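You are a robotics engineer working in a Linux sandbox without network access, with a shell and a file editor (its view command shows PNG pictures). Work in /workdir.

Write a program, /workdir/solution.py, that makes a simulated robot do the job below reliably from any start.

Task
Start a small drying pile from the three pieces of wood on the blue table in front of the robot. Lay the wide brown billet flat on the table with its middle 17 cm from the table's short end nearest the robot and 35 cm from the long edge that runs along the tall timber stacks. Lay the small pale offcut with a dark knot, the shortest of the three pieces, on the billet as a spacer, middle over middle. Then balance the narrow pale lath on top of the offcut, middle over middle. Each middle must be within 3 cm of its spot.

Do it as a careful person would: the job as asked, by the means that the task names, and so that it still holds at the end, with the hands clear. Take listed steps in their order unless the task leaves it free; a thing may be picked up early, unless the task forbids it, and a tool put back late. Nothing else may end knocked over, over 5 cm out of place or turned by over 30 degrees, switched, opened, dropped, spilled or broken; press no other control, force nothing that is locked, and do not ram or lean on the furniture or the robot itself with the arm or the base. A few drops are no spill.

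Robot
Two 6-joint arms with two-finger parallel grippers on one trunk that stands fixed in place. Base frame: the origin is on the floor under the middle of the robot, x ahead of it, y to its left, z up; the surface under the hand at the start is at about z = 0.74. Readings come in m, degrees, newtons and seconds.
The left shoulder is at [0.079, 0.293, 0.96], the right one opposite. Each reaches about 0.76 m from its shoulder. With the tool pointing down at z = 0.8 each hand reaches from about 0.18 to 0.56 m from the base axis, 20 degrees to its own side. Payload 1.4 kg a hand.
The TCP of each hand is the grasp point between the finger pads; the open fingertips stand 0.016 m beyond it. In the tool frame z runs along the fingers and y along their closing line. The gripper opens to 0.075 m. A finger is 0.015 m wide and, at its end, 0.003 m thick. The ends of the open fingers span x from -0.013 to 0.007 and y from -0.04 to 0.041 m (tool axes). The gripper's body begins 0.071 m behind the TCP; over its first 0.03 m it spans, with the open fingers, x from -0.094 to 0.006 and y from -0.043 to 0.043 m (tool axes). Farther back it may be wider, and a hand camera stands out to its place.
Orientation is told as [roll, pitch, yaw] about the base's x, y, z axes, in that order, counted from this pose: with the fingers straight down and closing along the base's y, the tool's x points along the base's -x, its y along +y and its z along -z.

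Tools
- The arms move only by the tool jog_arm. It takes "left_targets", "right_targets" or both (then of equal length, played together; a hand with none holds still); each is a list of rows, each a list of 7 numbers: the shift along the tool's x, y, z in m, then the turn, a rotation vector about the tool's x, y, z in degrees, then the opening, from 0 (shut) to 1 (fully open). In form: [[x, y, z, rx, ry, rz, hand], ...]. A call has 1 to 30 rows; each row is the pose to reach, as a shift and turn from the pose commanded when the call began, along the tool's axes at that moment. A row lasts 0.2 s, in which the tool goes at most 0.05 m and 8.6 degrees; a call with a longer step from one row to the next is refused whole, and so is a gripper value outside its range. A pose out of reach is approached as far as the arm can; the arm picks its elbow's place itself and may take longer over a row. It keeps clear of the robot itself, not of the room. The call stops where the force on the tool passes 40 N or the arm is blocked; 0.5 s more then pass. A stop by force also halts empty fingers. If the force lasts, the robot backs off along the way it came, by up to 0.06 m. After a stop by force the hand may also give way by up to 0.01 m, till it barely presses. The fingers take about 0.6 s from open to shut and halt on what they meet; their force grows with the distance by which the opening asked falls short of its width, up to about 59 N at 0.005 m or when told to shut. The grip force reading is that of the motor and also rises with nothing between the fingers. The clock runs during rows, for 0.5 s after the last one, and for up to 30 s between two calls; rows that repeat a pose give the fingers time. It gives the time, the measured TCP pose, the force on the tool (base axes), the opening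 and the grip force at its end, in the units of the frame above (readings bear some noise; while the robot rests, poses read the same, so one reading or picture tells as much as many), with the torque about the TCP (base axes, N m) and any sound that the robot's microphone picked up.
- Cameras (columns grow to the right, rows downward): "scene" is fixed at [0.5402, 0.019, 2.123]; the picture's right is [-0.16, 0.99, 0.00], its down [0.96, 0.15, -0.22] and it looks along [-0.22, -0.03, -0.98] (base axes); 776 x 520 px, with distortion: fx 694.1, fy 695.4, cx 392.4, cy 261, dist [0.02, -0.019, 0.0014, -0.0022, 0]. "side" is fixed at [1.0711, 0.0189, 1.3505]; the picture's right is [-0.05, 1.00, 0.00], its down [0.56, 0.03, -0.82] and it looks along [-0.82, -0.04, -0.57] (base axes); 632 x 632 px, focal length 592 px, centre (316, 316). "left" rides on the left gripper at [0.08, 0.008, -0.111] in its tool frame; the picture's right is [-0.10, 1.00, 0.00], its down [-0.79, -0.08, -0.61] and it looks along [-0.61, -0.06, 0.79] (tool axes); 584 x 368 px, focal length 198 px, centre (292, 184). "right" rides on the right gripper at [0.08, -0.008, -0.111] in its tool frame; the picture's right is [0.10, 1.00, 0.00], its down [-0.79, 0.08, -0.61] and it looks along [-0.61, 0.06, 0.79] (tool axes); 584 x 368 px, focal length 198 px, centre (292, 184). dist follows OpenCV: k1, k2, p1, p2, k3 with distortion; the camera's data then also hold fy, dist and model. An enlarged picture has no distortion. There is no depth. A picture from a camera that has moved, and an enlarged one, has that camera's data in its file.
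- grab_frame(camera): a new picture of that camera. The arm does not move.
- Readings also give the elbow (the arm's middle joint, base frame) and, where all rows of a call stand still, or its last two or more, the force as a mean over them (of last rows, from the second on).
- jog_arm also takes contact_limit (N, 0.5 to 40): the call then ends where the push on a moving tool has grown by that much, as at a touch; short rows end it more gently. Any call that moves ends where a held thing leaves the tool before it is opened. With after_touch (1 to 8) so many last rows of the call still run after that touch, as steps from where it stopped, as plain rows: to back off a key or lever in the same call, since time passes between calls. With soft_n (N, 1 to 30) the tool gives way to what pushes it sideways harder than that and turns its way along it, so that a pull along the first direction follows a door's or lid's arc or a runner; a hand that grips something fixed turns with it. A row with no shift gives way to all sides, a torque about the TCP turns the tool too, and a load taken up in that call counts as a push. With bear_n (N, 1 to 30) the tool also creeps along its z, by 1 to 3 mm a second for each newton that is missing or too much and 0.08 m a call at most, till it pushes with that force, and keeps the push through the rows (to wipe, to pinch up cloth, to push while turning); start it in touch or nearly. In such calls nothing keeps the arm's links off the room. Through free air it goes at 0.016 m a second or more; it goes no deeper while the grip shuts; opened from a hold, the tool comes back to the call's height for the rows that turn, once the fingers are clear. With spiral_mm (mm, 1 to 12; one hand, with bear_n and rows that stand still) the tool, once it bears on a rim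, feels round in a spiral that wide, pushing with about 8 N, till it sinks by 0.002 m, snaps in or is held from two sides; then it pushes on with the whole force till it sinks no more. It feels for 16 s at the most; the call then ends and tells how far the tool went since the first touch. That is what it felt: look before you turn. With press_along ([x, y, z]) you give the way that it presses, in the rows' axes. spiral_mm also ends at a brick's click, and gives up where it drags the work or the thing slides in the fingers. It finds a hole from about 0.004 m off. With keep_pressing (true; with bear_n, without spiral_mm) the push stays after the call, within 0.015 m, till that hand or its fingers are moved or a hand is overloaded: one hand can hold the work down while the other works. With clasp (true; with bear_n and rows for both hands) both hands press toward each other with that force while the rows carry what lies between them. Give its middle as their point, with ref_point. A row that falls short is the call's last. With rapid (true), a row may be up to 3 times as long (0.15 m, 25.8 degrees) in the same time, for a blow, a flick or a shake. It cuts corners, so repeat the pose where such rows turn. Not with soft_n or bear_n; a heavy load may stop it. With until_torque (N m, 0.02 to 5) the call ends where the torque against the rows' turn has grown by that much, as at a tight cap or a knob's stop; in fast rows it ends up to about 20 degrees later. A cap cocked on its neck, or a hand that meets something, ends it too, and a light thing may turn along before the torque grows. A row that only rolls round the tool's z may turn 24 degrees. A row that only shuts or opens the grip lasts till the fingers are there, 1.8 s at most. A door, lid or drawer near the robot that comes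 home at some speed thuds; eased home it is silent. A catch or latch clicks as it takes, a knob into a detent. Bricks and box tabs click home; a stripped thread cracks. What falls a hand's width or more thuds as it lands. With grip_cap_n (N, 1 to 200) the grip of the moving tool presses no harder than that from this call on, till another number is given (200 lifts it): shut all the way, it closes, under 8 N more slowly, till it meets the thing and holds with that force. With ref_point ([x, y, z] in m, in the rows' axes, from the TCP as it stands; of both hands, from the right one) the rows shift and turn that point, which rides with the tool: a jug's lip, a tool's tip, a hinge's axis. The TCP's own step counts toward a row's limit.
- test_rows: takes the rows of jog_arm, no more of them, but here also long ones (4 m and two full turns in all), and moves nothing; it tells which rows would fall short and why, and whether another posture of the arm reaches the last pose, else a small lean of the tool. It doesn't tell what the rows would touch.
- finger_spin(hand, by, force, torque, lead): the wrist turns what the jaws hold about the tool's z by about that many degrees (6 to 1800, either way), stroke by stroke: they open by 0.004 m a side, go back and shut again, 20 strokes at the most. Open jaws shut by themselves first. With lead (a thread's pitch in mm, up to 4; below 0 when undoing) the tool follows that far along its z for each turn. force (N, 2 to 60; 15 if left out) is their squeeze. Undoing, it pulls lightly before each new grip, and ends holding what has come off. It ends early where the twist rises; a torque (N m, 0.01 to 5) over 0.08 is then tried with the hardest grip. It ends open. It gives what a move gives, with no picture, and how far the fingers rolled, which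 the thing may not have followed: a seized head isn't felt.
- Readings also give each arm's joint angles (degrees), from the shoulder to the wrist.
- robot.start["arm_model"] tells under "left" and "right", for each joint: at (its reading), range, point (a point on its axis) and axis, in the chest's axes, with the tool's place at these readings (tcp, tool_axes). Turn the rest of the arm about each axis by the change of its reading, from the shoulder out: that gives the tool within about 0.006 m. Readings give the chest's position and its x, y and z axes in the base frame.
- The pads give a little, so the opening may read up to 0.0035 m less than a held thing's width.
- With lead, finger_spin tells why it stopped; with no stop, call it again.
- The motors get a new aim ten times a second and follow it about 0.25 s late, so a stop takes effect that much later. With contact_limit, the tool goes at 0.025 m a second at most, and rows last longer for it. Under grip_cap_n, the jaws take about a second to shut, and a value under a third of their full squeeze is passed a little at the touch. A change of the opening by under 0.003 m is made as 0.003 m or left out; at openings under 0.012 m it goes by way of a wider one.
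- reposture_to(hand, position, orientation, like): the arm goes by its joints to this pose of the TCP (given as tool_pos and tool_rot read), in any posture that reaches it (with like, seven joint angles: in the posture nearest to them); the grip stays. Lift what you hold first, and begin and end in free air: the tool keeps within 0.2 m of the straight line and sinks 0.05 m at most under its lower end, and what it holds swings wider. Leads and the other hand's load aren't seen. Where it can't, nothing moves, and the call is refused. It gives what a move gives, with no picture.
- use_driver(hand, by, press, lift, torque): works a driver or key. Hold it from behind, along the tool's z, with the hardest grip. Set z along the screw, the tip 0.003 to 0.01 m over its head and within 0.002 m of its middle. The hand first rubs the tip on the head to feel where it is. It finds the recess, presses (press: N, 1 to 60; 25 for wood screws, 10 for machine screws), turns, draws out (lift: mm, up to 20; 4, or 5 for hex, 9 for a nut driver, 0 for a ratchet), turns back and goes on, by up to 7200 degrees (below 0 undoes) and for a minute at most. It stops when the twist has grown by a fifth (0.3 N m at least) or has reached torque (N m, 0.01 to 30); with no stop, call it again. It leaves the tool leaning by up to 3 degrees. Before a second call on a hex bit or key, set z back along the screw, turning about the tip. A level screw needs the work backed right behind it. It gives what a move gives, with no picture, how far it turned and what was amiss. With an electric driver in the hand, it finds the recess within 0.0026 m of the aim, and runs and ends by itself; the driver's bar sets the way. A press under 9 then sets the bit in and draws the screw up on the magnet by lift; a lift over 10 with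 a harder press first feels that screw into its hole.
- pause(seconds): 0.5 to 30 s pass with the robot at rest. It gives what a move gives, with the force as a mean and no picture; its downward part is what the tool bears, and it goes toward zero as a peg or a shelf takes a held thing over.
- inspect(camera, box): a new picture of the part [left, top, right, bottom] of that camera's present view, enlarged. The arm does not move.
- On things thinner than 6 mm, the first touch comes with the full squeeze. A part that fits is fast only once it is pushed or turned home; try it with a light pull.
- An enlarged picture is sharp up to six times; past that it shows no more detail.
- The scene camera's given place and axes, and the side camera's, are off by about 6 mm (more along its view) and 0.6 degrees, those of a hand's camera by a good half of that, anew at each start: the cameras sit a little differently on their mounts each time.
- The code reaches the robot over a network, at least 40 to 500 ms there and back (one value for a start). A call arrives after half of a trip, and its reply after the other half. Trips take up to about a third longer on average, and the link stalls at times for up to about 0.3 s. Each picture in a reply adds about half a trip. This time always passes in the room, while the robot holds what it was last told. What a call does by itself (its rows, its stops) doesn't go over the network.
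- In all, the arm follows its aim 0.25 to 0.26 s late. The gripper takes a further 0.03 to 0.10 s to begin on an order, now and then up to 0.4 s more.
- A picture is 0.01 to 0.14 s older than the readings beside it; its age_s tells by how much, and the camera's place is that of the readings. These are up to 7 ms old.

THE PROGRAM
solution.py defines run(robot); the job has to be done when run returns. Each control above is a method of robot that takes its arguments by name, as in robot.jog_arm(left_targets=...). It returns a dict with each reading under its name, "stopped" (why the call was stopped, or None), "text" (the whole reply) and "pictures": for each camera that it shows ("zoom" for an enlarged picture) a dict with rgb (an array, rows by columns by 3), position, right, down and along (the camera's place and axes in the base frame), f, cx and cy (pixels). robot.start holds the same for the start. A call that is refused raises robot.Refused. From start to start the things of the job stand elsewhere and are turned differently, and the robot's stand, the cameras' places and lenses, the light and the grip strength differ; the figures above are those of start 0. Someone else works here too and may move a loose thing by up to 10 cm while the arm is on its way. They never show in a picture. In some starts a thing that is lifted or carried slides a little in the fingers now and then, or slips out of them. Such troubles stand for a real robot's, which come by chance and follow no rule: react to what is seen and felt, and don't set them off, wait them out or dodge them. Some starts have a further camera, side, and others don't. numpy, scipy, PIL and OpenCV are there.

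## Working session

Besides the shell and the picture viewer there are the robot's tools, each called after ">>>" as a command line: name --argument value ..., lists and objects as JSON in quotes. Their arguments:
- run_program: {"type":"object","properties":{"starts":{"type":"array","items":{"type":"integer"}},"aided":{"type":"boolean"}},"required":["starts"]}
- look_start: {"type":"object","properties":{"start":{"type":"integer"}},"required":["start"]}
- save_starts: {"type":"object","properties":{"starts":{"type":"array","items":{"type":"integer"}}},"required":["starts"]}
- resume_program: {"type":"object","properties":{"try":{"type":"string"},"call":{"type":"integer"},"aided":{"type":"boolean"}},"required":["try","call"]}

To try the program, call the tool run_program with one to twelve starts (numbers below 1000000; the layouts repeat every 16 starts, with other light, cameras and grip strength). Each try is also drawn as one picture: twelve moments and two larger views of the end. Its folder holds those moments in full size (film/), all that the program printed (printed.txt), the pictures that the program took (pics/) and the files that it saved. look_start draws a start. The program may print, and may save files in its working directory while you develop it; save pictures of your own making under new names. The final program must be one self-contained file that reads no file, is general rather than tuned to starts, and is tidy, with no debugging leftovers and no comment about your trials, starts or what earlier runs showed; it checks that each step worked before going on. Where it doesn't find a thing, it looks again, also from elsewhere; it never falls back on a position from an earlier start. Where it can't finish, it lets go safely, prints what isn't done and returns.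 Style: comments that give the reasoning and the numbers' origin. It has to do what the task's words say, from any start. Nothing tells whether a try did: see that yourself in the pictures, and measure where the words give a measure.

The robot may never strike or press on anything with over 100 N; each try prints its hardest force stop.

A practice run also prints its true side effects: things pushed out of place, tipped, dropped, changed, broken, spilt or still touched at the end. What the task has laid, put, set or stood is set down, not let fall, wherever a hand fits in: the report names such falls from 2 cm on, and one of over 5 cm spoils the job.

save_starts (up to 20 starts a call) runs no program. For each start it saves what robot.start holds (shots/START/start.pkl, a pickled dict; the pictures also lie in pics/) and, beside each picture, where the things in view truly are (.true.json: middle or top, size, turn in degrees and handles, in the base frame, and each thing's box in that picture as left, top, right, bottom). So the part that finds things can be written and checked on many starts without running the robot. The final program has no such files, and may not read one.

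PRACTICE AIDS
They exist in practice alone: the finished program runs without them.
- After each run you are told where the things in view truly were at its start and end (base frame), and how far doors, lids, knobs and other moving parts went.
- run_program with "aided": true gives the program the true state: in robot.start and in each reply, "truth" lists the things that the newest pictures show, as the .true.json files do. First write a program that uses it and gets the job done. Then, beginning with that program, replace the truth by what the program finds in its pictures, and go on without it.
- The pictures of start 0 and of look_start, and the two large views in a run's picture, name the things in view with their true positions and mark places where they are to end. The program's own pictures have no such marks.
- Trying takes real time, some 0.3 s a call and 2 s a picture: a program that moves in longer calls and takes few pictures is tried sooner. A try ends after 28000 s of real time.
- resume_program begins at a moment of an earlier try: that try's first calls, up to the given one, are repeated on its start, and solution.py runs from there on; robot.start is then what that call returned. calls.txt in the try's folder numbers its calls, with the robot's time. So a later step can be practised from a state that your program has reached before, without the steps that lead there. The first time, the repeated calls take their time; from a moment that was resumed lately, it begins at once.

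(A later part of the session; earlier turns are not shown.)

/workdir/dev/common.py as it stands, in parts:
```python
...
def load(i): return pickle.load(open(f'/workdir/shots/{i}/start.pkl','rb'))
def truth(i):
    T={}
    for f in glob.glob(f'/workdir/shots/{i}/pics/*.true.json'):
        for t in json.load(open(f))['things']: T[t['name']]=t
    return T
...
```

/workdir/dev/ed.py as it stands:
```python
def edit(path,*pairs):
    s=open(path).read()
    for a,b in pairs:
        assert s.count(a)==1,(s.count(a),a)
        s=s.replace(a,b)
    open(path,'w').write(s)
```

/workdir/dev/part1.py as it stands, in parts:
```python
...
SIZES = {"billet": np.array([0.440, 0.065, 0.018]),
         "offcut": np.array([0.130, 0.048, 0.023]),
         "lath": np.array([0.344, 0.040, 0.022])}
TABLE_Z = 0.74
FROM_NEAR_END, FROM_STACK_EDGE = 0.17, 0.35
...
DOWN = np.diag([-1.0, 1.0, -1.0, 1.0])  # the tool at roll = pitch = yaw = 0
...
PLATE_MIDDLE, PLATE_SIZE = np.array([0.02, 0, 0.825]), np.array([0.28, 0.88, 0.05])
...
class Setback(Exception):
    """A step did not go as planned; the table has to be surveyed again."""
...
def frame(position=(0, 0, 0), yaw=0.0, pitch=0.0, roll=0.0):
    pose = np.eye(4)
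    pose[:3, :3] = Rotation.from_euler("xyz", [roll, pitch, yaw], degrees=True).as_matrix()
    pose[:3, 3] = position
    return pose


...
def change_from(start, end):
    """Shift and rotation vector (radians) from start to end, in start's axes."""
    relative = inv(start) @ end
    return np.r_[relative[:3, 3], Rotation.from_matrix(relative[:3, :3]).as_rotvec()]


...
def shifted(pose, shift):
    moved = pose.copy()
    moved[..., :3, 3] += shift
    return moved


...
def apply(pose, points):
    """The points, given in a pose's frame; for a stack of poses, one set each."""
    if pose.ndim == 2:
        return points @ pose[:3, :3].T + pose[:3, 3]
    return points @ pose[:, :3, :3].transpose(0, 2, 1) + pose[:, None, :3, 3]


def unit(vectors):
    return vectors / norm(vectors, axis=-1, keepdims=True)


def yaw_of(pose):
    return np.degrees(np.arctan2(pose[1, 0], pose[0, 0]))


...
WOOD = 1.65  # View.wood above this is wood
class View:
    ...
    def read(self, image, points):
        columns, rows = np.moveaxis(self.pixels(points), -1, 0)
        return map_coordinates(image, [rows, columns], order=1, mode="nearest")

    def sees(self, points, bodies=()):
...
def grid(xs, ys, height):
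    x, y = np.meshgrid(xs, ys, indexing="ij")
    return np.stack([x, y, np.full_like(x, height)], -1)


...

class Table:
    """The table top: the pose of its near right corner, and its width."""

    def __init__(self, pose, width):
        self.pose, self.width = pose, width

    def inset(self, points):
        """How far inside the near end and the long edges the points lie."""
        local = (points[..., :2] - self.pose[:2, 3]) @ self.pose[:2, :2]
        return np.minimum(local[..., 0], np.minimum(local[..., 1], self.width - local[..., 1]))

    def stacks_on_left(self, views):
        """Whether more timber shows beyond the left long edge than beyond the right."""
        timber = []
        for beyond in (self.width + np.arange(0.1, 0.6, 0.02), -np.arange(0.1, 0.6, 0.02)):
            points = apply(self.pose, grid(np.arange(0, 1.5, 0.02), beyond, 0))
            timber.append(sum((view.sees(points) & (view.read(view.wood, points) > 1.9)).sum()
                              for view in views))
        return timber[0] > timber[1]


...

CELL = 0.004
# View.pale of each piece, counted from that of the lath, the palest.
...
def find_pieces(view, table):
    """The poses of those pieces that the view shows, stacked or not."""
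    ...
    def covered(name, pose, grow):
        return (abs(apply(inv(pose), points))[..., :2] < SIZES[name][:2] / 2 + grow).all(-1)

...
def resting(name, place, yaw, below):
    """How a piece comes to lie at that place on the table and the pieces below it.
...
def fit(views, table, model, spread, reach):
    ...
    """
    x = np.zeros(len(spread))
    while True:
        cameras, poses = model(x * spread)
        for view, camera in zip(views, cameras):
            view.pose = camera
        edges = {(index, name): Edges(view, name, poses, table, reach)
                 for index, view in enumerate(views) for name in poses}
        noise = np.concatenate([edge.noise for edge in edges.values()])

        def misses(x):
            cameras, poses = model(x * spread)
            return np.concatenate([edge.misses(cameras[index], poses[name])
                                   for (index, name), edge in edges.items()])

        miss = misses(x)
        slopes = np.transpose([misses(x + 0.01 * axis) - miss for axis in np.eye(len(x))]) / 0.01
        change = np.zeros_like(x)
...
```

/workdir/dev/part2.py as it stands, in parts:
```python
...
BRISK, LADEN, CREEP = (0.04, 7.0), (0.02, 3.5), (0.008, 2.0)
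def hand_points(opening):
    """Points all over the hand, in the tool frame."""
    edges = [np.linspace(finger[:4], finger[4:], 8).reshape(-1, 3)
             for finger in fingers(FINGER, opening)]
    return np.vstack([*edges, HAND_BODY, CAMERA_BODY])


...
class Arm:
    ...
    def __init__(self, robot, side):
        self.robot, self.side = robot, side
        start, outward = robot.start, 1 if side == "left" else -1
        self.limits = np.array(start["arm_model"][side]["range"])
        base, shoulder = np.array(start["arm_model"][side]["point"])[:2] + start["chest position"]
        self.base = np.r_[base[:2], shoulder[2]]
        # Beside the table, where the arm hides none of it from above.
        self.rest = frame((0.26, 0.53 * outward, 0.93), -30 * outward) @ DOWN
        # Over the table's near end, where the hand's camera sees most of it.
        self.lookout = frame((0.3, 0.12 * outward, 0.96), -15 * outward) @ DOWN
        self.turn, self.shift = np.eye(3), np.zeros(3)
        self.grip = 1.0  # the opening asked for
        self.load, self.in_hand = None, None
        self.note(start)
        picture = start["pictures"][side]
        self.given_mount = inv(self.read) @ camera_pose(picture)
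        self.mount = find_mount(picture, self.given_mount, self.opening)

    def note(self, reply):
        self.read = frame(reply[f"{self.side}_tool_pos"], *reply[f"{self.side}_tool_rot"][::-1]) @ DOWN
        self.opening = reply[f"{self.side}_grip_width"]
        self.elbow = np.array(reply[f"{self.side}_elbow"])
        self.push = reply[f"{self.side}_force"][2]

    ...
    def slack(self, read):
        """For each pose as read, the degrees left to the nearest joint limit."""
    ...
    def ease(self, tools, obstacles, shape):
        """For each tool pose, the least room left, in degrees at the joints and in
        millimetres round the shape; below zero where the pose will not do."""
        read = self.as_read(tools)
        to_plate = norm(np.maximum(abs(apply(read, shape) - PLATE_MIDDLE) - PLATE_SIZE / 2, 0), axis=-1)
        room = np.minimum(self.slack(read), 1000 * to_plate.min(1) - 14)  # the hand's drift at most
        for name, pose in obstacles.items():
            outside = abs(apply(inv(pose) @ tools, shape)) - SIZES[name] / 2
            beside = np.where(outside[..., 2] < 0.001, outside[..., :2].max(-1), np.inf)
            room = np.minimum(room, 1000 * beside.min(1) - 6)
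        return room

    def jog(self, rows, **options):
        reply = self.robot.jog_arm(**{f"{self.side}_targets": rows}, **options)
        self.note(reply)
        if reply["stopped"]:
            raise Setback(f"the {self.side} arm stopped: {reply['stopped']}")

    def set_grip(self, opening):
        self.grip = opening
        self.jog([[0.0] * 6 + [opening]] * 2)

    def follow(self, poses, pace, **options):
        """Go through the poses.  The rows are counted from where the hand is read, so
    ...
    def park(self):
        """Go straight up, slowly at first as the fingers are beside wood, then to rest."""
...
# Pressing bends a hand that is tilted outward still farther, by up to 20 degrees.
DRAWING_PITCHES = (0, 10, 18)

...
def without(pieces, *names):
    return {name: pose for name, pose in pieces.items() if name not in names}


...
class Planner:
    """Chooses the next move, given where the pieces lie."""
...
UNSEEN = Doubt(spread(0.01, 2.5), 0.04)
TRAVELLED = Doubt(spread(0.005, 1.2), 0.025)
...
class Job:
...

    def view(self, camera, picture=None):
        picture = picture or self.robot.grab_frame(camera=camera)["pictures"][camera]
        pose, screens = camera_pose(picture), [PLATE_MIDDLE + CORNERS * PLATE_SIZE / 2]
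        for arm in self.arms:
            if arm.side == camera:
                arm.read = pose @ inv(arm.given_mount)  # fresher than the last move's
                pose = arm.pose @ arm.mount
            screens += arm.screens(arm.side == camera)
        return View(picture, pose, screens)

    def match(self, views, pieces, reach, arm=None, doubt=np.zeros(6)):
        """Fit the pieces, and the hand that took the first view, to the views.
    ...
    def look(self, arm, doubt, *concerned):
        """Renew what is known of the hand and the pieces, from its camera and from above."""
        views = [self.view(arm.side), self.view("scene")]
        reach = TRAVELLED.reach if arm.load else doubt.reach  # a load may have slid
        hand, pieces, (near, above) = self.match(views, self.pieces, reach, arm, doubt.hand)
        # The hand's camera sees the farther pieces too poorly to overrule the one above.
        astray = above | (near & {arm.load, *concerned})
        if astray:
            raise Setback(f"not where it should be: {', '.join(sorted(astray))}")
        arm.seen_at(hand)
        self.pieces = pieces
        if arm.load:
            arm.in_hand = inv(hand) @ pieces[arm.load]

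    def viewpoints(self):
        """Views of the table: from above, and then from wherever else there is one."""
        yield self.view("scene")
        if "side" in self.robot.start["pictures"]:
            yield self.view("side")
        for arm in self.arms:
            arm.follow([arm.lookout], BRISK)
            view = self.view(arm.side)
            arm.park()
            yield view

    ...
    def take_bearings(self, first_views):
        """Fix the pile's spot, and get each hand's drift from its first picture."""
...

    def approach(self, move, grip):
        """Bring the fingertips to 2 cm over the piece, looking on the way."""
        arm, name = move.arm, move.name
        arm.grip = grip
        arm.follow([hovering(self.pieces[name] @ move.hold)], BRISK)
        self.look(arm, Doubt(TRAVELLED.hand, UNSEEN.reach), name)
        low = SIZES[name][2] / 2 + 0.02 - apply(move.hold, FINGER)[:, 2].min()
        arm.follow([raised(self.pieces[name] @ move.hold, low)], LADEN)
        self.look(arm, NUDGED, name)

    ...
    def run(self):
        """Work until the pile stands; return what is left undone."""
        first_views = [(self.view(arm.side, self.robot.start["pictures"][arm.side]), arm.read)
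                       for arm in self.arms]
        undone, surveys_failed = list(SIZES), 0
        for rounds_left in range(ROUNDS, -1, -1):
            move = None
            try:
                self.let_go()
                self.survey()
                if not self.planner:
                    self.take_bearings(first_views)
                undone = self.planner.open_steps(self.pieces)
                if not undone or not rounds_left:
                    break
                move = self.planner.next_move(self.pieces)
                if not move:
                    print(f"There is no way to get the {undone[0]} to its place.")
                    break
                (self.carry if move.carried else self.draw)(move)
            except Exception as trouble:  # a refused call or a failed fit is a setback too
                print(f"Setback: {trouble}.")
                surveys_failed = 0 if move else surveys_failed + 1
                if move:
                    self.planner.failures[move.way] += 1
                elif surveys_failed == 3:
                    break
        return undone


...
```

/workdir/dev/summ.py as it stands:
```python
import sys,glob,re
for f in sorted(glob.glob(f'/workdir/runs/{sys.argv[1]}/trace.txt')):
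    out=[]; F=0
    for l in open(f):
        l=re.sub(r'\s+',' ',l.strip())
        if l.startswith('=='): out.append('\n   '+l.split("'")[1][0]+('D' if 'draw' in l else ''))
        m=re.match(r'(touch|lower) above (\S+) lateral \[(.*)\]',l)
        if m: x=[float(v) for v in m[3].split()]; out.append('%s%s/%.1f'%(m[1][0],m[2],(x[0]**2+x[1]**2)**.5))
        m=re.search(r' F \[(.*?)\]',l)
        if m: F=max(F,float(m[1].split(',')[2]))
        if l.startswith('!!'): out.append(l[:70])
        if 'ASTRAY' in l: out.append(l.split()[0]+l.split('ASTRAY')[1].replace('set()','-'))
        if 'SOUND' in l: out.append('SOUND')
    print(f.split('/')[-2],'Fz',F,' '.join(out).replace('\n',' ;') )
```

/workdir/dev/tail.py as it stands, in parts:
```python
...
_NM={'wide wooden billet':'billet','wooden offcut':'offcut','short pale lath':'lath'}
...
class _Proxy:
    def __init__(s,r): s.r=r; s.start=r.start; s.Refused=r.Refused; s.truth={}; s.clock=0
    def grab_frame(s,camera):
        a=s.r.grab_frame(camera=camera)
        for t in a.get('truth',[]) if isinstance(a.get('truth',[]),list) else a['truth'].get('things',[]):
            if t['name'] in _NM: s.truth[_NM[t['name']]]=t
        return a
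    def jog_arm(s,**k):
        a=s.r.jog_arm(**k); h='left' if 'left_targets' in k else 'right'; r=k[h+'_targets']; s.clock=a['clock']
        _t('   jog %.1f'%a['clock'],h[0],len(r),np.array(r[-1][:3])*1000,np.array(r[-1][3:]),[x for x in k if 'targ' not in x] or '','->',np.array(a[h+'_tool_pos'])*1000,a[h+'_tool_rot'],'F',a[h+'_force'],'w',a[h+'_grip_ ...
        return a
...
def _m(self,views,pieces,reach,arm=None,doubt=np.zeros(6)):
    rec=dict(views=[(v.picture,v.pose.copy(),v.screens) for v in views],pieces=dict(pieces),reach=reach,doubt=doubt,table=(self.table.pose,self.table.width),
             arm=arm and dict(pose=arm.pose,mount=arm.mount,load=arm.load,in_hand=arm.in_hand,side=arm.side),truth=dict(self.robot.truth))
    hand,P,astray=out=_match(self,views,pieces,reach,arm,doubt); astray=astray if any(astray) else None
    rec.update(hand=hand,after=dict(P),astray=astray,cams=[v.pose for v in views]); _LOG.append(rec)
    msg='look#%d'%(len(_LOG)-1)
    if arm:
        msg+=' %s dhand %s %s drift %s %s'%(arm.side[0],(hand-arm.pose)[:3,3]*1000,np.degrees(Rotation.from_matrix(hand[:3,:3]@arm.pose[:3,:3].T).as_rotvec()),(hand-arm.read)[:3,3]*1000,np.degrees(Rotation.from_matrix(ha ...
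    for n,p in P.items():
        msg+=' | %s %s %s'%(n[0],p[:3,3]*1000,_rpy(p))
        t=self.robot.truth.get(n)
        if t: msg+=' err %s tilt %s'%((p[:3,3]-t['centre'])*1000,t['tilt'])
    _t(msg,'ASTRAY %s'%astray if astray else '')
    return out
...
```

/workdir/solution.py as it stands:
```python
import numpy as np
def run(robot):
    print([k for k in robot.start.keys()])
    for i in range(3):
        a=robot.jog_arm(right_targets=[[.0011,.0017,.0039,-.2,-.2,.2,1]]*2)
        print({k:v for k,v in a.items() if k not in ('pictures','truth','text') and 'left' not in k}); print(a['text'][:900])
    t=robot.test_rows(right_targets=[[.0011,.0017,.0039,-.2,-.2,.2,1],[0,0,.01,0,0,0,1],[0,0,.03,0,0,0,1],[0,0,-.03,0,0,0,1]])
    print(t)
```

```bash
cd /workdir/dev; (cat part1.py part2.py; cat <<'EOF'

def run(robot):
    import re
    job=Job(robot)
    for arm in job.arms: arm.park()
    out=[]
    for arm in job.arms:
        s=1 if arm.side=='left' else -1
        arm.follow([frame((.33,.1*s,.87))@DOWN],BRISK)
        for opening in (1.0,0.0):
            arm.set_grip(opening)
            for yaw,pitch,z,y in [(-90,0,.76,0),(-90,0,.80,0),(-90,0,.84,0),(-90,0,.88,0),(-90,18,.76,0),(-90,-18,.76,0),(-60,0,.76,0),(-120,0,.76,0),(-30,0,.76,0),(0,0,.76,0),(0,0,.77,0),(0,0,.78,0),(0,10,.76,0),(0,10,.77,0),(0,18,.76,0),(0,-10,.76,0),(0,0,.76,.25),(0,0,.76,.4),(30,0,.76,.3),(-90,0,.76,.3)]:
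                a=frame((.33,y*s,z),yaw*s,pitch)@DOWN; b=shifted(a,(-.2,0,0))
                rows=[]
                for p in (a,b):
                    c=change_from(arm.read,p); rows.append([*c[:3].tolist(),*np.degrees(c[3:]).tolist(),opening])
                t=robot.test_rows(**{arm.side+'_targets':rows})['text']
                m=re.search(r'row 2: (.*?); short by ([\d.]+) m',t)
                if m:
                    p=shifted(b,(float(m[2]),0,0))
                    d=norm(np.maximum(abs(apply(p,hand_points(opening*.075))-PLATE_MIDDLE)-PLATE_SIZE/2,0),axis=-1)
                    out.append('%s op%.0f yaw %4d pitch %3d z %.2f y %.2f  x %.3f model %.1f pt %s %s'%(arm.side[0],opening,yaw,pitch,z,y,p[0,3],d.min()*1000,hand_points(opening*.075)[d.argmin()].round(3),m[1][:40]))
                else: out.append('%s op%.0f yaw %4d pitch %3d z %.2f y %.2f %s'%(arm.side[0],opening,yaw,pitch,z,y,t[:150]))
        arm.park()
    open('guard.txt','w').write('\n'.join(out))
EOF
) > ../solution.py
python3 - <<'EOF'
import glob,json,numpy as np
P=np.array([json.load(open(f))['position'] for f in glob.glob('/workdir/runs/*/pics/000_scene.json')+glob.glob('/workdir/shots/*/pics/000_scene.json')]).round(2)
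P=np.unique(P,axis=0); print(len(P),np.percentile(P,[0,5,25,50,75,95,100],axis=0))
EOF
```

```text
83 [[ 0.2   -0.39   1.69 ]
 [ 0.281 -0.278  1.7  ]
 [ 0.475 -0.165  1.765]
 [ 0.58  -0.07   1.8  ]
 [ 0.67   0.05   2.105]
 [ 0.79   0.169  2.15 ]
 [ 0.96   0.32   2.17 ]]
```

>>> run_program --starts '[14008]' --aided true

```text
start 14008: the program ran to its end; ended at 36 s after 90 calls; force stops 0; side effects: none; picture: runs/018_start14008/film.png
truly, at the start (base frame, m): wide wooden billet middle [0.405, -0.008, 0.749], turned 180.0 degrees; far table top top [0.37, -0.08, 0.74], turned 90.0 degrees; wooden offcut middle [0.52, 0.179, 0.751], turned 90.0 degrees; short pale lath middle [0.69, -0.29, 0.751], turned 90.0 degrees
truly, at the end (base frame, m): wide wooden billet middle [0.405, -0.008, 0.749], turned 180.0 degrees; far table top top [0.37, -0.08, 0.74], turned 90.0 degrees; wooden offcut middle [0.52, 0.179, 0.751], turned 90.0 degrees; short pale lath middle [0.69, -0.29, 0.751], turned 90.0 degrees
```

```bash
cat /workdir/runs/018*/guard.txt
```

```text
l op1 yaw  -90 pitch   0 z 0.76 y 0.00  x 0.224 model 0.0 pt [ 0.007 -0.066 -0.06 ] the arm would meet the robot's body
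l op1 yaw  -90 pitch   0 z 0.80 y 0.00  x 0.224 model 2.1 pt [ 0.007 -0.062 -0.049] the arm would meet the robot's body
l op1 yaw  -90 pitch   0 z 0.84 y 0.00  x 0.210 model 2.4 pt [ 0.007 -0.048 -0.006] the arm would meet the robot's body
l op1 yaw  -90 pitch   0 z 0.88 y 0.00 every row is in reach
l op1 yaw  -90 pitch  18 z 0.76 y 0.00  x 0.224 model 0.0 pt [ 0.007 -0.066 -0.06 ] the arm would meet the robot's body
l op1 yaw  -90 pitch -18 z 0.76 y 0.00  x 0.224 model 0.0 pt [ 0.007 -0.066 -0.06 ] the arm would meet the robot's body
l op1 yaw  -60 pitch   0 z 0.76 y 0.00  x 0.219 model 0.0 pt [ 0.007 -0.066 -0.06 ] the arm would meet the robot's body
l op1 yaw -120 pitch   0 z 0.76 y 0.00  x 0.264 model 5.0 pt [-0.094 -0.06  -0.068] the arm would meet the robot's body
l op1 yaw  -30 pitch   0 z 0.76 y 0.00  x 0.199 model 0.2 pt [ 0.007 -0.066 -0.06 ] the arm would meet the robot's body
l op1 yaw    0 pitch   0 z 0.76 y 0.00  x 0.169 model 2.0 pt [ 0.007  0.038 -0.046] the arm would meet the robot's body
l op1 yaw    0 pitch   0 z 0.77 y 0.00  x 0.169 model 2.0 pt [ 0.007  0.038 -0.034] the arm would meet the robot's body
l op1 yaw    0 pitch   0 z 0.78 y 0.00  x 0.169 model 2.0 pt [ 0.007  0.038 -0.021] the arm would meet the robot's body
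l op1 yaw    0 pitch  10 z 0.76 y 0.00  x 0.163 model 3.0 pt [ 0.007  0.058 -0.038] the arm would meet the robot's body
l op1 yaw    0 pitch  10 z 0.77 y 0.00  x 0.164 model 2.6 pt [ 0.007  0.055 -0.027] the arm would meet the robot's body
l op1 yaw    0 pitch  18 z 0.76 y 0.00  x 0.158 model 3.5 pt [ 0.007  0.058 -0.038] the arm would meet the robot's body
l op1 yaw    0 pitch -10 z 0.76 y 0.00  x 0.281 model 6.4 pt [ 0.1   -0.025 -0.093] the arm would meet the robot's body
l op1 yaw    0 pitch   0 z 0.76 y 0.25  x 0.200 model 3.0 pt [ 0.06  -0.025 -0.093] the arm would meet the robot's body
l op1 yaw    0 pitch   0 z 0.76 y 0.40  x 0.177 model 3.0 pt [ 0.06  -0.025 -0.093] the arm would meet the robot's body
l op1 yaw   30 pitch   0 z 0.76 y 0.30  x 0.198 model 0.0 pt [ 0.007  0.066 -0.06 ] the arm would meet the robot's body
l op1 yaw  -90 pitch   0 z 0.76 y 0.30  x 0.224 model 0.0 pt [ 0.007 -0.066 -0.06 ] the arm would meet the robot's body
l op0 yaw  -90 pitch   0 z 0.76 y 0.00  x 0.206 model 0.0 pt [-0.094 -0.06  -0.068] the arm would meet the robot's body
l op0 yaw  -90 pitch   0 z 0.80 y 0.00  x 0.188 model 3.6 pt [ 0.007 -0.024 -0.049] the arm would meet the robot's body
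l op0 yaw  -90 pitch   0 z 0.84 y 0.00  x 0.175 model 4.9 pt [ 0.007 -0.01  -0.006] the arm would meet the robot's body
l op0 yaw  -90 pitch   0 z 0.88 y 0.00 every row is in reach
l op0 yaw  -90 pitch  18 z 0.76 y 0.00  x 0.206 model 0.0 pt [-0.094 -0.06  -0.11 ] the arm would meet the robot's body
l op0 yaw  -90 pitch -18 z 0.76 y 0.00  x 0.206 model 0.0 pt [ 0.007 -0.06  -0.068] the arm would meet the robot's body
l op0 yaw  -60 pitch   0 z 0.76 y 0.00  x 0.196 model 0.0 pt [ 0.007 -0.06  -0.068] the arm would meet the robot's body
l op0 yaw -120 pitch   0 z 0.76 y 0.00  x 0.247 model 0.0 pt [-0.094 -0.06  -0.068] the arm would meet the robot's body
l op0 yaw  -30 pitch   0 z 0.76 y 0.00  x 0.186 model 0.0 pt [ 0.007 -0.06  -0.068] the arm would meet the robot's body
l op0 yaw    0 pitch   0 z 0.76 y 0.00  x 0.170 model 3.0 pt [ 0.007  0.    -0.046] the arm would meet the robot's body
l op0 yaw    0 pitch   0 z 0.77 y 0.00  x 0.170 model 3.0 pt [ 0.007  0.    -0.034] the arm would meet the robot's body
l op0 yaw    0 pitch   0 z 0.78 y 0.00  x 0.170 model 3.0 pt [ 0.007  0.    -0.021] the arm would meet the robot's body
l op0 yaw    0 pitch  10 z 0.76 y 0.00  x 0.164 model 3.9 pt [ 0.007  0.021 -0.038] the arm would meet the robot's body
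l op0 yaw    0 pitch  10 z 0.77 y 0.00  x 0.165 model 3.4 pt [ 0.007  0.017 -0.027] the arm would meet the robot's body
l op0 yaw    0 pitch  18 z 0.76 y 0.00  x 0.159 model 4.4 pt [ 0.007  0.021 -0.038] the arm would meet the robot's body
l op0 yaw    0 pitch -10 z 0.76 y 0.00  x 0.282 model 7.4 pt [ 0.1   -0.025 -0.093] the arm would meet the robot's body
l op0 yaw    0 pitch   0 z 0.76 y 0.25  x 0.202 model 3.0 pt [ 0.06  -0.025 -0.093] the arm would meet the robot's body
l op0 yaw    0 pitch   0 z 0.76 y 0.40  x 0.177 model 3.0 pt [ 0.06  -0.025 -0.093] the arm would meet the robot's body
l op0 yaw   30 pitch   0 z 0.76 y 0.30  x 0.196 model 0.0 pt [ 0.007  0.06  -0.068] the arm would meet the robot's body
l op0 yaw  -90 pitch   0 z 0.76 y 0.30  x 0.206 model 0.0 pt [-0.094 -0.06  -0.068] the arm would meet the robot's body
r op1 yaw  -90 pitch   0 z 0.76 y 0.00  x 0.226 model 0.5 pt [ 0.007  0.066 -0.06 ] the arm would meet the robot's body
r op1 yaw  -90 pitch   0 z 0.80 y 0.00  x 0.226 model 4.1 pt [ 0.007  0.062 -0.049] the arm would meet the robot's body
r op1 yaw  -90 pitch   0 z 0.84 y 0.00  x 0.213 model 5.4 pt [ 0.007  0.048 -0.006] the arm would meet the robot's body
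r op1 yaw  -90 pitch   0 z 0.88 y 0.00 every row is in reach
r op1 yaw  -90 pitch  18 z 0.76 y 0.00  x 0.226 model 0.5 pt [ 0.007  0.066 -0.06 ] the arm would meet the robot's body
r op1 yaw  -90 pitch -18 z 0.76 y 0.00  x 0.226 model 0.5 pt [ 0.007  0.066 -0.06 ] the arm would meet the robot's body
r op1 yaw  -60 pitch   0 z 0.76 y 0.00  x 0.221 model 0.8 pt [ 0.007  0.066 -0.06 ] the arm would meet the robot's body
r op1 yaw -120 pitch   0 z 0.76 y 0.00  x 0.267 model 8.0 pt [-0.094  0.06  -0.068] the arm would meet the robot's body
r op1 yaw  -30 pitch   0 z 0.76 y 0.00  x 0.201 model 2.2 pt [ 0.007  0.066 -0.06 ] the arm would meet the robot's body
r op1 yaw    0 pitch   0 z 0.76 y 0.00  x 0.172 model 3.0 pt [ 0.06  -0.025 -0.093] the arm would meet the robot's body
r op1 yaw    0 pitch   0 z 0.77 y 0.00  x 0.172 model 5.0 pt [ 0.007  0.038 -0.034] the arm would meet the robot's body
r op1 yaw    0 pitch   0 z 0.78 y 0.00  x 0.172 model 5.0 pt [ 0.007  0.038 -0.021] the arm would meet the robot's body
r op1 yaw    0 pitch  10 z 0.76 y 0.00  x 0.165 model 4.9 pt [ 0.007  0.058 -0.038] the arm would meet the robot's body
r op1 yaw    0 pitch  10 z 0.77 y 0.00  x 0.167 model 5.2 pt [ 0.007  0.055 -0.027] the arm would meet the robot's body
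r op1 yaw    0 pitch  18 z 0.76 y 0.00  x 0.159 model 4.4 pt [ 0.007  0.058 -0.038] the arm would meet the robot's body
r op1 yaw    0 pitch -10 z 0.76 y 0.00  x 0.285 model 10.4 pt [ 0.1   -0.025 -0.093] the arm would meet the robot's body
r op1 yaw    0 pitch   0 z 0.76 y 0.25  x 0.205 model 3.0 pt [ 0.06  -0.025 -0.093] the arm would meet the robot's body
r op1 yaw    0 pitch   0 z 0.76 y 0.40  x 0.181 model 3.0 pt [ 0.06  -0.025 -0.093] the arm would meet the robot's body
r op1 yaw   30 pitch   0 z 0.76 y 0.30  x 0.201 model 2.2 pt [ 0.007 -0.066 -0.06 ] the arm would meet the robot's body
r op1 yaw  -90 pitch   0 z 0.76 y 0.30  x 0.228 model 2.5 pt [ 0.007  0.066 -0.06 ] the arm would meet the robot's body
r op0 yaw  -90 pitch   0 z 0.76 y 0.00  x 0.208 model 0.0 pt [-0.094  0.06  -0.068] the arm would meet the robot's body
r op0 yaw  -90 pitch   0 z 0.80 y 0.00  x 0.189 model 4.6 pt [ 0.007  0.024 -0.049] the arm would meet the robot's body
r op0 yaw  -90 pitch   0 z 0.84 y 0.00  x 0.174 model 3.9 pt [ 0.007  0.01  -0.006] the arm would meet the robot's body
r op0 yaw  -90 pitch   0 z 0.88 y 0.00 every row is in reach
r op0 yaw  -90 pitch  18 z 0.76 y 0.00  x 0.208 model 0.0 pt [-0.094  0.06  -0.11 ] the arm would meet the robot's body
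r op0 yaw  -90 pitch -18 z 0.76 y 0.00  x 0.208 model 0.0 pt [ 0.007  0.06  -0.068] the arm would meet the robot's body
r op0 yaw  -60 pitch   0 z 0.76 y 0.00  x 0.199 model 0.0 pt [ 0.007  0.06  -0.068] the arm would meet the robot's body
r op0 yaw -120 pitch   0 z 0.76 y 0.00  x 0.248 model 0.0 pt [-0.094  0.06  -0.068] the arm would meet the robot's body
r op0 yaw  -30 pitch   0 z 0.76 y 0.00  x 0.187 model 0.0 pt [ 0.007  0.06  -0.068] the arm would meet the robot's body
r op0 yaw    0 pitch   0 z 0.76 y 0.00  x 0.172 model 3.0 pt [ 0.06  -0.025 -0.093] the arm would meet the robot's body
r op0 yaw    0 pitch   0 z 0.77 y 0.00  x 0.172 model 5.0 pt [ 0.007  0.    -0.034] the arm would meet the robot's body
r op0 yaw    0 pitch   0 z 0.78 y 0.00  x 0.172 model 5.0 pt [ 0.007  0.    -0.021] the arm would meet the robot's body
r op0 yaw    0 pitch  10 z 0.76 y 0.00  x 0.165 model 4.9 pt [ 0.007  0.021 -0.038] the arm would meet the robot's body
r op0 yaw    0 pitch  10 z 0.77 y 0.00  x 0.167 model 5.2 pt [ 0.007  0.017 -0.027] the arm would meet the robot's body
r op0 yaw    0 pitch  18 z 0.76 y 0.00  x 0.160 model 5.4 pt [ 0.007  0.021 -0.038] the arm would meet the robot's body
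r op0 yaw    0 pitch -10 z 0.76 y 0.00  x 0.285 model 10.4 pt [ 0.1   -0.025 -0.093] the arm would meet the robot's body
r op0 yaw    0 pitch   0 z 0.76 y 0.25  x 0.205 model 3.0 pt [ 0.06  -0.025 -0.093] the arm would meet the robot's body
r op0 yaw    0 pitch   0 z 0.76 y 0.40  x 0.180 model 3.0 pt [ 0.06  -0.025 -0.093] the arm would meet the robot's body
r op0 yaw   30 pitch   0 z 0.76 y 0.30  x 0.200 model 3.0 pt [ 0.06  -0.025 -0.093] the arm would meet the robot's body
r op0 yaw  -90 pitch   0 z 0.76 y 0.30  x 0.207 model 0.0 pt [-0.094  0.06  -0.068] the arm would meet the robot's body
```

```bash
cd /workdir/dev; cp part1.py part1_v15.py; cp part2.py part2_v15.py; cat replay.py common.py t_table3.py; python3 - <<'EOF'
s=open('part1.py').read()
a=s.index('class Table:'); b=s.index('CELL = 0.004')
new='''class Paint:
    """A view laid out on the table's plane: where it shows blue paint, and how bright it is."""

    SPACING, CORNER = 0.002, np.array([0, -0.9, TABLE_Z])

    def __init__(self, view):
        points = self.CORNER + self.SPACING * grid(np.arange(500.0), np.arange(900.0), 0)
        seen, warmth = view.sees(points), view.read(view.warmth, points)
        blue = seen & (warmth < -0.5) & (view.read(view.rgb[..., 2], points) > 55)  # black has no hue
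        if blue.sum() * self.SPACING ** 2 < 0.03:
            raise Setback("cannot find the table")
        # Under a blue cast shaded greys turn bluish too, but the paint stays well ahead.
        blue &= warmth < np.median(warmth[blue]) + 0.4
        self.middle = np.median(points[blue], axis=0)
        # Wood may be lying on the paint or not, so it does not count either way.
        paint = np.where(seen & (view.read(view.wood, points) < WOOD), blue, np.nan)
        brightness = np.where(seen, np.log(view.read(view.rgb.mean(-1), points) + 8), np.nan)
        self.maps = np.dstack([paint, brightness]).astype(np.float32)

    def edge(self, pose):
        """The contrast and distance of the table's edge ahead of a pose on the paint."""
        strips = apply(pose, grid(np.arange(0, 0.65, 0.001), np.arange(-0.45, 0.45, 0.005), 0))
        cells = ((strips - self.CORNER) / self.SPACING).astype(np.float32)
        sample = cv2.remap(self.maps, cells[..., 1], cells[..., 0], cv2.INTER_LINEAR,
                           borderValue=(np.nan, np.nan))
        paint, brightness = np.moveaxis(sample[:, np.nansum(sample[..., 0], 0) > 30], -1, 0)
        # The paint is chipped off a dark rim.  Within 15 mm of where it has dwindled to
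        # a tenth, the table ends at the straight line where the lighter floor begins.
        ended = np.nansum(paint, 1) < 0.1 * np.isfinite(paint).sum(1)
        rim = min(np.argmax(ended | np.isnan(brightness).all(1)), 600)
        rise = np.fmax(brightness[rim + 6:rim + 19] - brightness[rim:rim + 13], 0)
        # A camera's error can shift the plate by 3 cm in its picture, so an edge that
        # close to a hidden place may be the plate's own.
        contrast = rise[:, np.isfinite(brightness[rim + 35])].sum(1)
        return contrast.max(), 0.001 * (rim + 3 + contrast.argmax())


class Table:
    """The table top, by its near end and its right and left edges."""

    HEADINGS = (180, -90, 90)
    CLEAR = 10  # contrast; a clean edge gives about 2 for each centimetre of its length

    def __init__(self, view):
        paint = Paint(view)

        def edges(yaw):
            return np.transpose([paint.edge(frame(paint.middle, yaw + turn)) for turn in self.HEADINGS])

        def sharpness(yaw):
            return edges(yaw)[0].sum()

        rough = max(range(-30, 31), key=sharpness)
        yaw = max(rough + np.arange(-1, 1, 0.1), key=sharpness)
        self.middle = frame(paint.middle, yaw)
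        self.contrasts, self.distances = edges(yaw)

    def complete(self, view):
        """Measure in this view the edges that were not clear before, from 12 cm inside them."""
        for index in np.flatnonzero(self.contrasts < self.CLEAR):
            inside = self.distances[index] - 0.12
            pose = self.middle @ frame(yaw=self.HEADINGS[index]) @ frame((inside, 0, 0))
            contrast, distance = Paint(view).edge(pose)
            if contrast >= self.CLEAR:
                self.contrasts[index], self.distances[index] = contrast, inside + distance

    @property
    def pose(self):
        """At the near right corner, with x along the table."""
        return self.middle @ frame((*-self.distances[:2], 0))

    @property
    def width(self):
        return self.distances[1:].sum()

    def inset(self, points):
        """How far inside the near end and the long edges the points lie."""
        x, y = np.moveaxis((points[..., :2] - self.middle[:2, 3]) @ self.middle[:2, :2], -1, 0)
        near, right, left = self.distances
        return np.minimum(near + x, np.minimum(right + y, left - y))

    def spot(self, views):
        """The pile's spot.  The stacks are beyond the long edge where more timber shows."""
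        if self.contrasts.min() < self.CLEAR:
            raise Setback("cannot find the table's edges")
        beyond, timber = np.arange(0.1, 0.6, 0.02), []
        for across in (-beyond, self.width + beyond):
            points = apply(self.pose, grid(np.arange(0, 1.5, 0.02), across, 0))
            timber.append(sum((view.sees(points) & (view.read(view.wood, points) > 1.9)).sum()
                              for view in views))
        from_right = FROM_STACK_EDGE if timber[0] >= timber[1] else self.width - FROM_STACK_EDGE
        return self.pose @ frame((FROM_NEAR_END, from_right, 0))


'''
open('part1.py','w').write(s[:a]+new+s[b:])
from ed import edit
edit('part1.py',
("        noise = np.concatenate([edge.noise for edge in edges.values()])\n",
 "        noise = np.array([value for edge in edges.values() for value in edge.noise])\n        if not noise.size:\n            break\n"),
)
s=open('part2.py').read()
a=s.index('    def viewpoints(self):'); b=s.index('    def approach(self')
new='''    def confirmed(self, view, pieces):
        """Those of the pieces that lie as the view shows, fitted to it."""
        _, pieces, (absent,) = self.match([view], pieces, 0.015)
        return without(pieces, *absent)

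    def seek(self, view):
        """Add the missing pieces that this view shows."""
        if len(self.pieces) < len(SIZES):
            found = self.confirmed(view, {**find_pieces(view, self.table), **self.pieces})
            self.pieces = {**found, **self.pieces}

    def survey(self):
        """Find the table and all pieces, with both arms out of the way."""
        for arm in self.arms:
            arm.park()
        views = [self.view("scene")]
        self.table = self.table or Table(views[0])
        # What is still where it was left is known even if mostly covered.
        self.pieces = self.confirmed(views[0], self.pieces)
        self.seek(views[0])
        # The hands look too if a piece is missing, and once at the outset: that gives
        # their drift, and the table's near end if the plate hides it from above.
        for arm in self.arms:
            if len(self.pieces) < len(SIZES) or not self.planner:
                arm.follow([arm.lookout], BRISK)
                views.append(self.look(arm, UNSEEN))
                arm.park()
                self.table.complete(views[-1])
                self.seek(views[-1])
        found, self.pieces = self.pieces, {}
        if len(found) < len(SIZES):
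            raise Setback("cannot find the " + " and the ".join(without(SIZES, *found)))
        for name in sorted(found, key=lambda name: found[name][2, 3]):
            self.lay(name, found[name])
        self.planner = self.planner or Planner(self.arms, self.table, self.table.spot(views))

    def lay(self, name, pose):
        """Note a piece as lying there, on whatever is under it."""
        self.pieces[name] = resting(name, pose[:2, 3], yaw_of(pose), without(self.pieces, name))

'''
open('part2.py','w').write(s[:a]+new+s[b:])
edit('part2.py',
('''        """Renew what is known of the hand and the pieces, from its camera and from above."""
        views = [self.view(arm.side), self.view("scene")]
        reach = TRAVELLED.reach if arm.load else doubt.reach  # a load may have slid
''','''        """Renew what is known of the hand and the pieces, from its camera and from above.

        Returns the hand's view.
        """
        views = [self.view(arm.side), self.view("scene")]
        reach = TRAVELLED.reach if arm.load else doubt.reach  # a load may have slid
'''),
('''            arm.in_hand = inv(hand) @ pieces[arm.load]
''','''            arm.in_hand = inv(hand) @ pieces[arm.load]
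        return views[0]
'''),
('''    def view(self, camera, picture=None):
        picture = picture or self.robot.grab_frame''','''    def view(self, camera):
        picture = self.robot.grab_frame'''),
('''        first_views = [(self.view(arm.side, self.robot.start["pictures"][arm.side]), arm.read)
                       for arm in self.arms]
''',''),
('''                if not self.planner:
                    self.take_bearings(first_views)
''',''),
('''        # Over the table's near end, where the hand's camera sees most of it.
        self.lookout = frame((0.3, 0.12 * outward, 0.96), -15 * outward) @ DOWN
''','''        # Facing across the table, where the hand's wide picture takes in all the wood
        # and reaches in under the plate.
        self.lookout = frame((0.35, 0.12 * outward, 0.93), -90 * outward) @ DOWN
'''),
("        room = np.minimum(self.slack(read), 1000 * to_plate.min(1) - 14)  # the hand's drift at most\n",
 "        # The robot keeps its command off the plate, and that lies up to 2 cm from the hand.\n"
 "        room = np.minimum(self.slack(read), 1000 * to_plate.min(1) - 21)\n"),
("DRAWING_PITCHES = (0, 10, 18)","DRAWING_PITCHES = (0, 10, 18, 25)"),
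('''            raise Setback(f"the {self.side} arm stopped: {reply['stopped']}")
''','''            raise Setback(f"the {self.side} arm stopped: {reply['stopped']}")
        if "out of reach" in reply["text"]:
            # Step back toward free air, or the next move would be cut short as well.
            back = 0.01 * unit(change_from(self.read, self.lookout)[:3])
            self.note(self.robot.jog_arm(**{f"{self.side}_targets": [[*back.tolist(), 0, 0, 0, self.grip]]}))
            raise Setback(f"the {self.side} arm cannot get there")
'''),
)
edit('tail.py',
("table=(self.table.pose,self.table.width),","table=(self.table.pose,self.table.width),tab=dict(vars(self.table),contrasts=self.table.contrasts.copy(),distances=self.table.distances.copy()),"),
("a['stopped'] or '', (","a['stopped'] or '', ['SHORT '+v for q,v in a.items() if 'out of reach' in q] or '', ("),
("            if t['name'] in _NM: s.truth[_NM[t['name']]]=t\n","            if t['name'] in _NM: s.truth[_NM[t['name']]]=t\n            elif 'table' in t['name']: s.goal=t\n"),
("s.truth={}; s.clock=0","s.truth={}; s.clock=0; s.goal=None"),
("truth=dict(self.robot.truth))","truth=dict(self.robot.truth),goal=self.robot.goal)"),
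)
edit('summ.py',("        if 'SOUND' in l","        if 'SHORT' in l: out.append(l[l.index('SHORT'):][:90])\n        if 'SOUND' in l"))
EOF
grep -n "inset\|\.pose\b" part1.py | head -40
```

```text
from ov import *
import glob, types
np.set_printoptions(precision=1,suppress=True,linewidth=200)
def records(pat):
    for f in sorted(glob.glob(f'/workdir/runs/{pat}/log.pkl')):
        for i,r in enumerate(pickle.load(open(f,'rb'))): yield f.split('/')[-2],i,r
def rematch(r,hand=None,pieces=None,doubt=None,reach=None,in_hand=None,views=None):
    job=types.SimpleNamespace(table=Table(*r['table']))
    arm=r['arm'] and types.SimpleNamespace(**r['arm'])
    if hand is not None: arm.pose=hand
    vs=views or [mkview(*v) for v in r['views']]
    return Job.match(job,vs,pieces or r['pieces'],reach or r['reach'],arm,r['doubt'] if doubt is None else doubt)
import pickle, json, glob, cv2, numpy as np
def load(i): return pickle.load(open(f'/workdir/shots/{i}/start.pkl','rb'))
def truth(i):
    T={}
    for f in glob.glob(f'/workdir/shots/{i}/pics/*.true.json'):
        for t in json.load(open(f))['things']: T[t['name']]=t
    return T
def KD(p):
    return np.array([[p['f'],0,p['cx']],[0,p.get('fy',p['f']),p['cy']],[0,0,1.]]), np.array(p.get('dist',np.zeros(5)),float)
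def proj(p,X):
    K,D=KD(p); R=np.array([p['right'],p['down'],p['along']])
    Y=(np.asarray(X,float).reshape(-1,3)-p['position'])@R.T
    return cv2.projectPoints(Y,np.zeros(3),np.zeros(3),K,D)[0].reshape(-1,2)
def ray(p,uv):
    K,D=KD(p); R=np.array([p['right'],p['down'],p['along']])
    n=cv2.undistortPoints(np.array(uv,float).reshape(-1,1,2),K,D).reshape(-1,2)
    return np.c_[n,np.ones(len(n))]@R
def tri(obs):
    A=np.zeros((3,3));b=np.zeros(3)
    for p,uv in obs:
        d=ray(p,uv)[0];d/=np.linalg.norm(d);M=np.eye(3)-np.outer(d,d);A+=M;b+=M@p['position']
    return np.linalg.solve(A,b)
def ortho(p,z,x0=0,x1=1.1,y0=-0.7,y1=0.6,res=0.002):
    xs=np.arange(x0,x1,res);ys=np.arange(y0,y1,res)
    X,Y=np.meshgrid(xs,ys,indexing='ij')
    uv=proj(p,np.c_[X.ravel(),Y.ravel(),np.full(X.size,z)]).reshape(*X.shape,2).astype(np.float32)
    return cv2.remap(p['rgb'],uv[...,0],uv[...,1],cv2.INTER_LINEAR)
def montage(ims,path,cols=3,W=640,H=420,labels=None):
    out=[]
    for i,im in enumerate(ims):
        h,w=im.shape[:2]; sc=min(W/w,H/h)
        im=cv2.resize(im,None,fx=sc,fy=sc,interpolation=cv2.INTER_AREA); o=np.zeros((H,W,3),np.uint8); o[:im.shape[0],:im.shape[1]]=im[:H,:W]
        if labels: cv2.putText(o,str(labels[i]),(5,18),0,0.6,(255,255,0),2)
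        out.append(o)
    while len(out)%cols: out.append(out[0]*0)
    cv2.imwrite(path,np.vstack([np.hstack(out[r:r+cols]) for r in range(0,len(out),cols)])[...,::-1])
import sys,time
from replay import *
base=open('part1.py').read().replace("        contrast = np.fmax(b","        RIM[round(heading,3)]=rim\n        contrast = np.fmax(b").replace("    if contrasts.min() < 10:","    global DBG; DBG=(contrasts,np.array([near,right,left])*1000-[RIM[round(yaw+t,3)] for t in (180,-90,90)])\n    if 0:")
G={'RIM':{}}; exec(base,G)
def show(run,k,v,off):
    g=np.array(truth(k%16)['far table top']['top']); t=time.time()
    tb=G['find_table'](v); s=(tb.pose@frame((.17,.35,0)))[:3,3]
    print(run,'%.1fs %.1f %.3f %s c%s o%s'%(time.time()-t,yaw_of(tb.pose),tb.width,((s-g-off)[:2]*1000).round().astype(int),G['DBG'][0].round().astype(int),G['DBG'][1].round().astype(int)))
if __name__=='__main__':
  seen=set()
  for f in sorted(glob.glob('/workdir/runs/*/log.pkl')):
    run=f.split('/')[-2]; k=int(run.split('start')[1])
    if k in seen or int(run[:3])<int(sys.argv[1]): continue
    seen.add(k); r=pickle.load(open(f,'rb'))[0]; tr=r['truth']
    show(run,k,mkview(*r['views'][0]),np.mean([r['after'][n][:3,3]-tr[n]['centre'] for n in tr],0) if tr else 0)
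179:        self.picture, self.pose = picture, pose
194:        return self.pose[:3, 3]
198:        local = apply(inv(self.pose), points)
220:            seen[seen] = ~blocks(body, np.zeros(3), apply(inv(self.pose), points[seen]))
347:    def inset(self, points):
359:            points = apply(self.pose, grid(np.arange(0, 1.5, 0.02), across, 0))
363:        return self.pose @ frame((FROM_NEAR_END, from_right, 0))
393:    points = apply(table.pose, grid(np.arange(-0.12, 0.9, CELL),
395:    seen = view.sees(points) & (table.inset(view.at_height(points, TABLE_Z)) > -0.005)
419:        top = frame(points[cell], yaw_of(table.pose) + yaw)
501:        usable = (table.inset(behind) > 0.003) & view.sees(points, others.values())
530:        self.normals = unit(np.cross(found - view.eye, tangents))[sharp] @ view.pose[:3, :3]
558:            view.pose = camera
```

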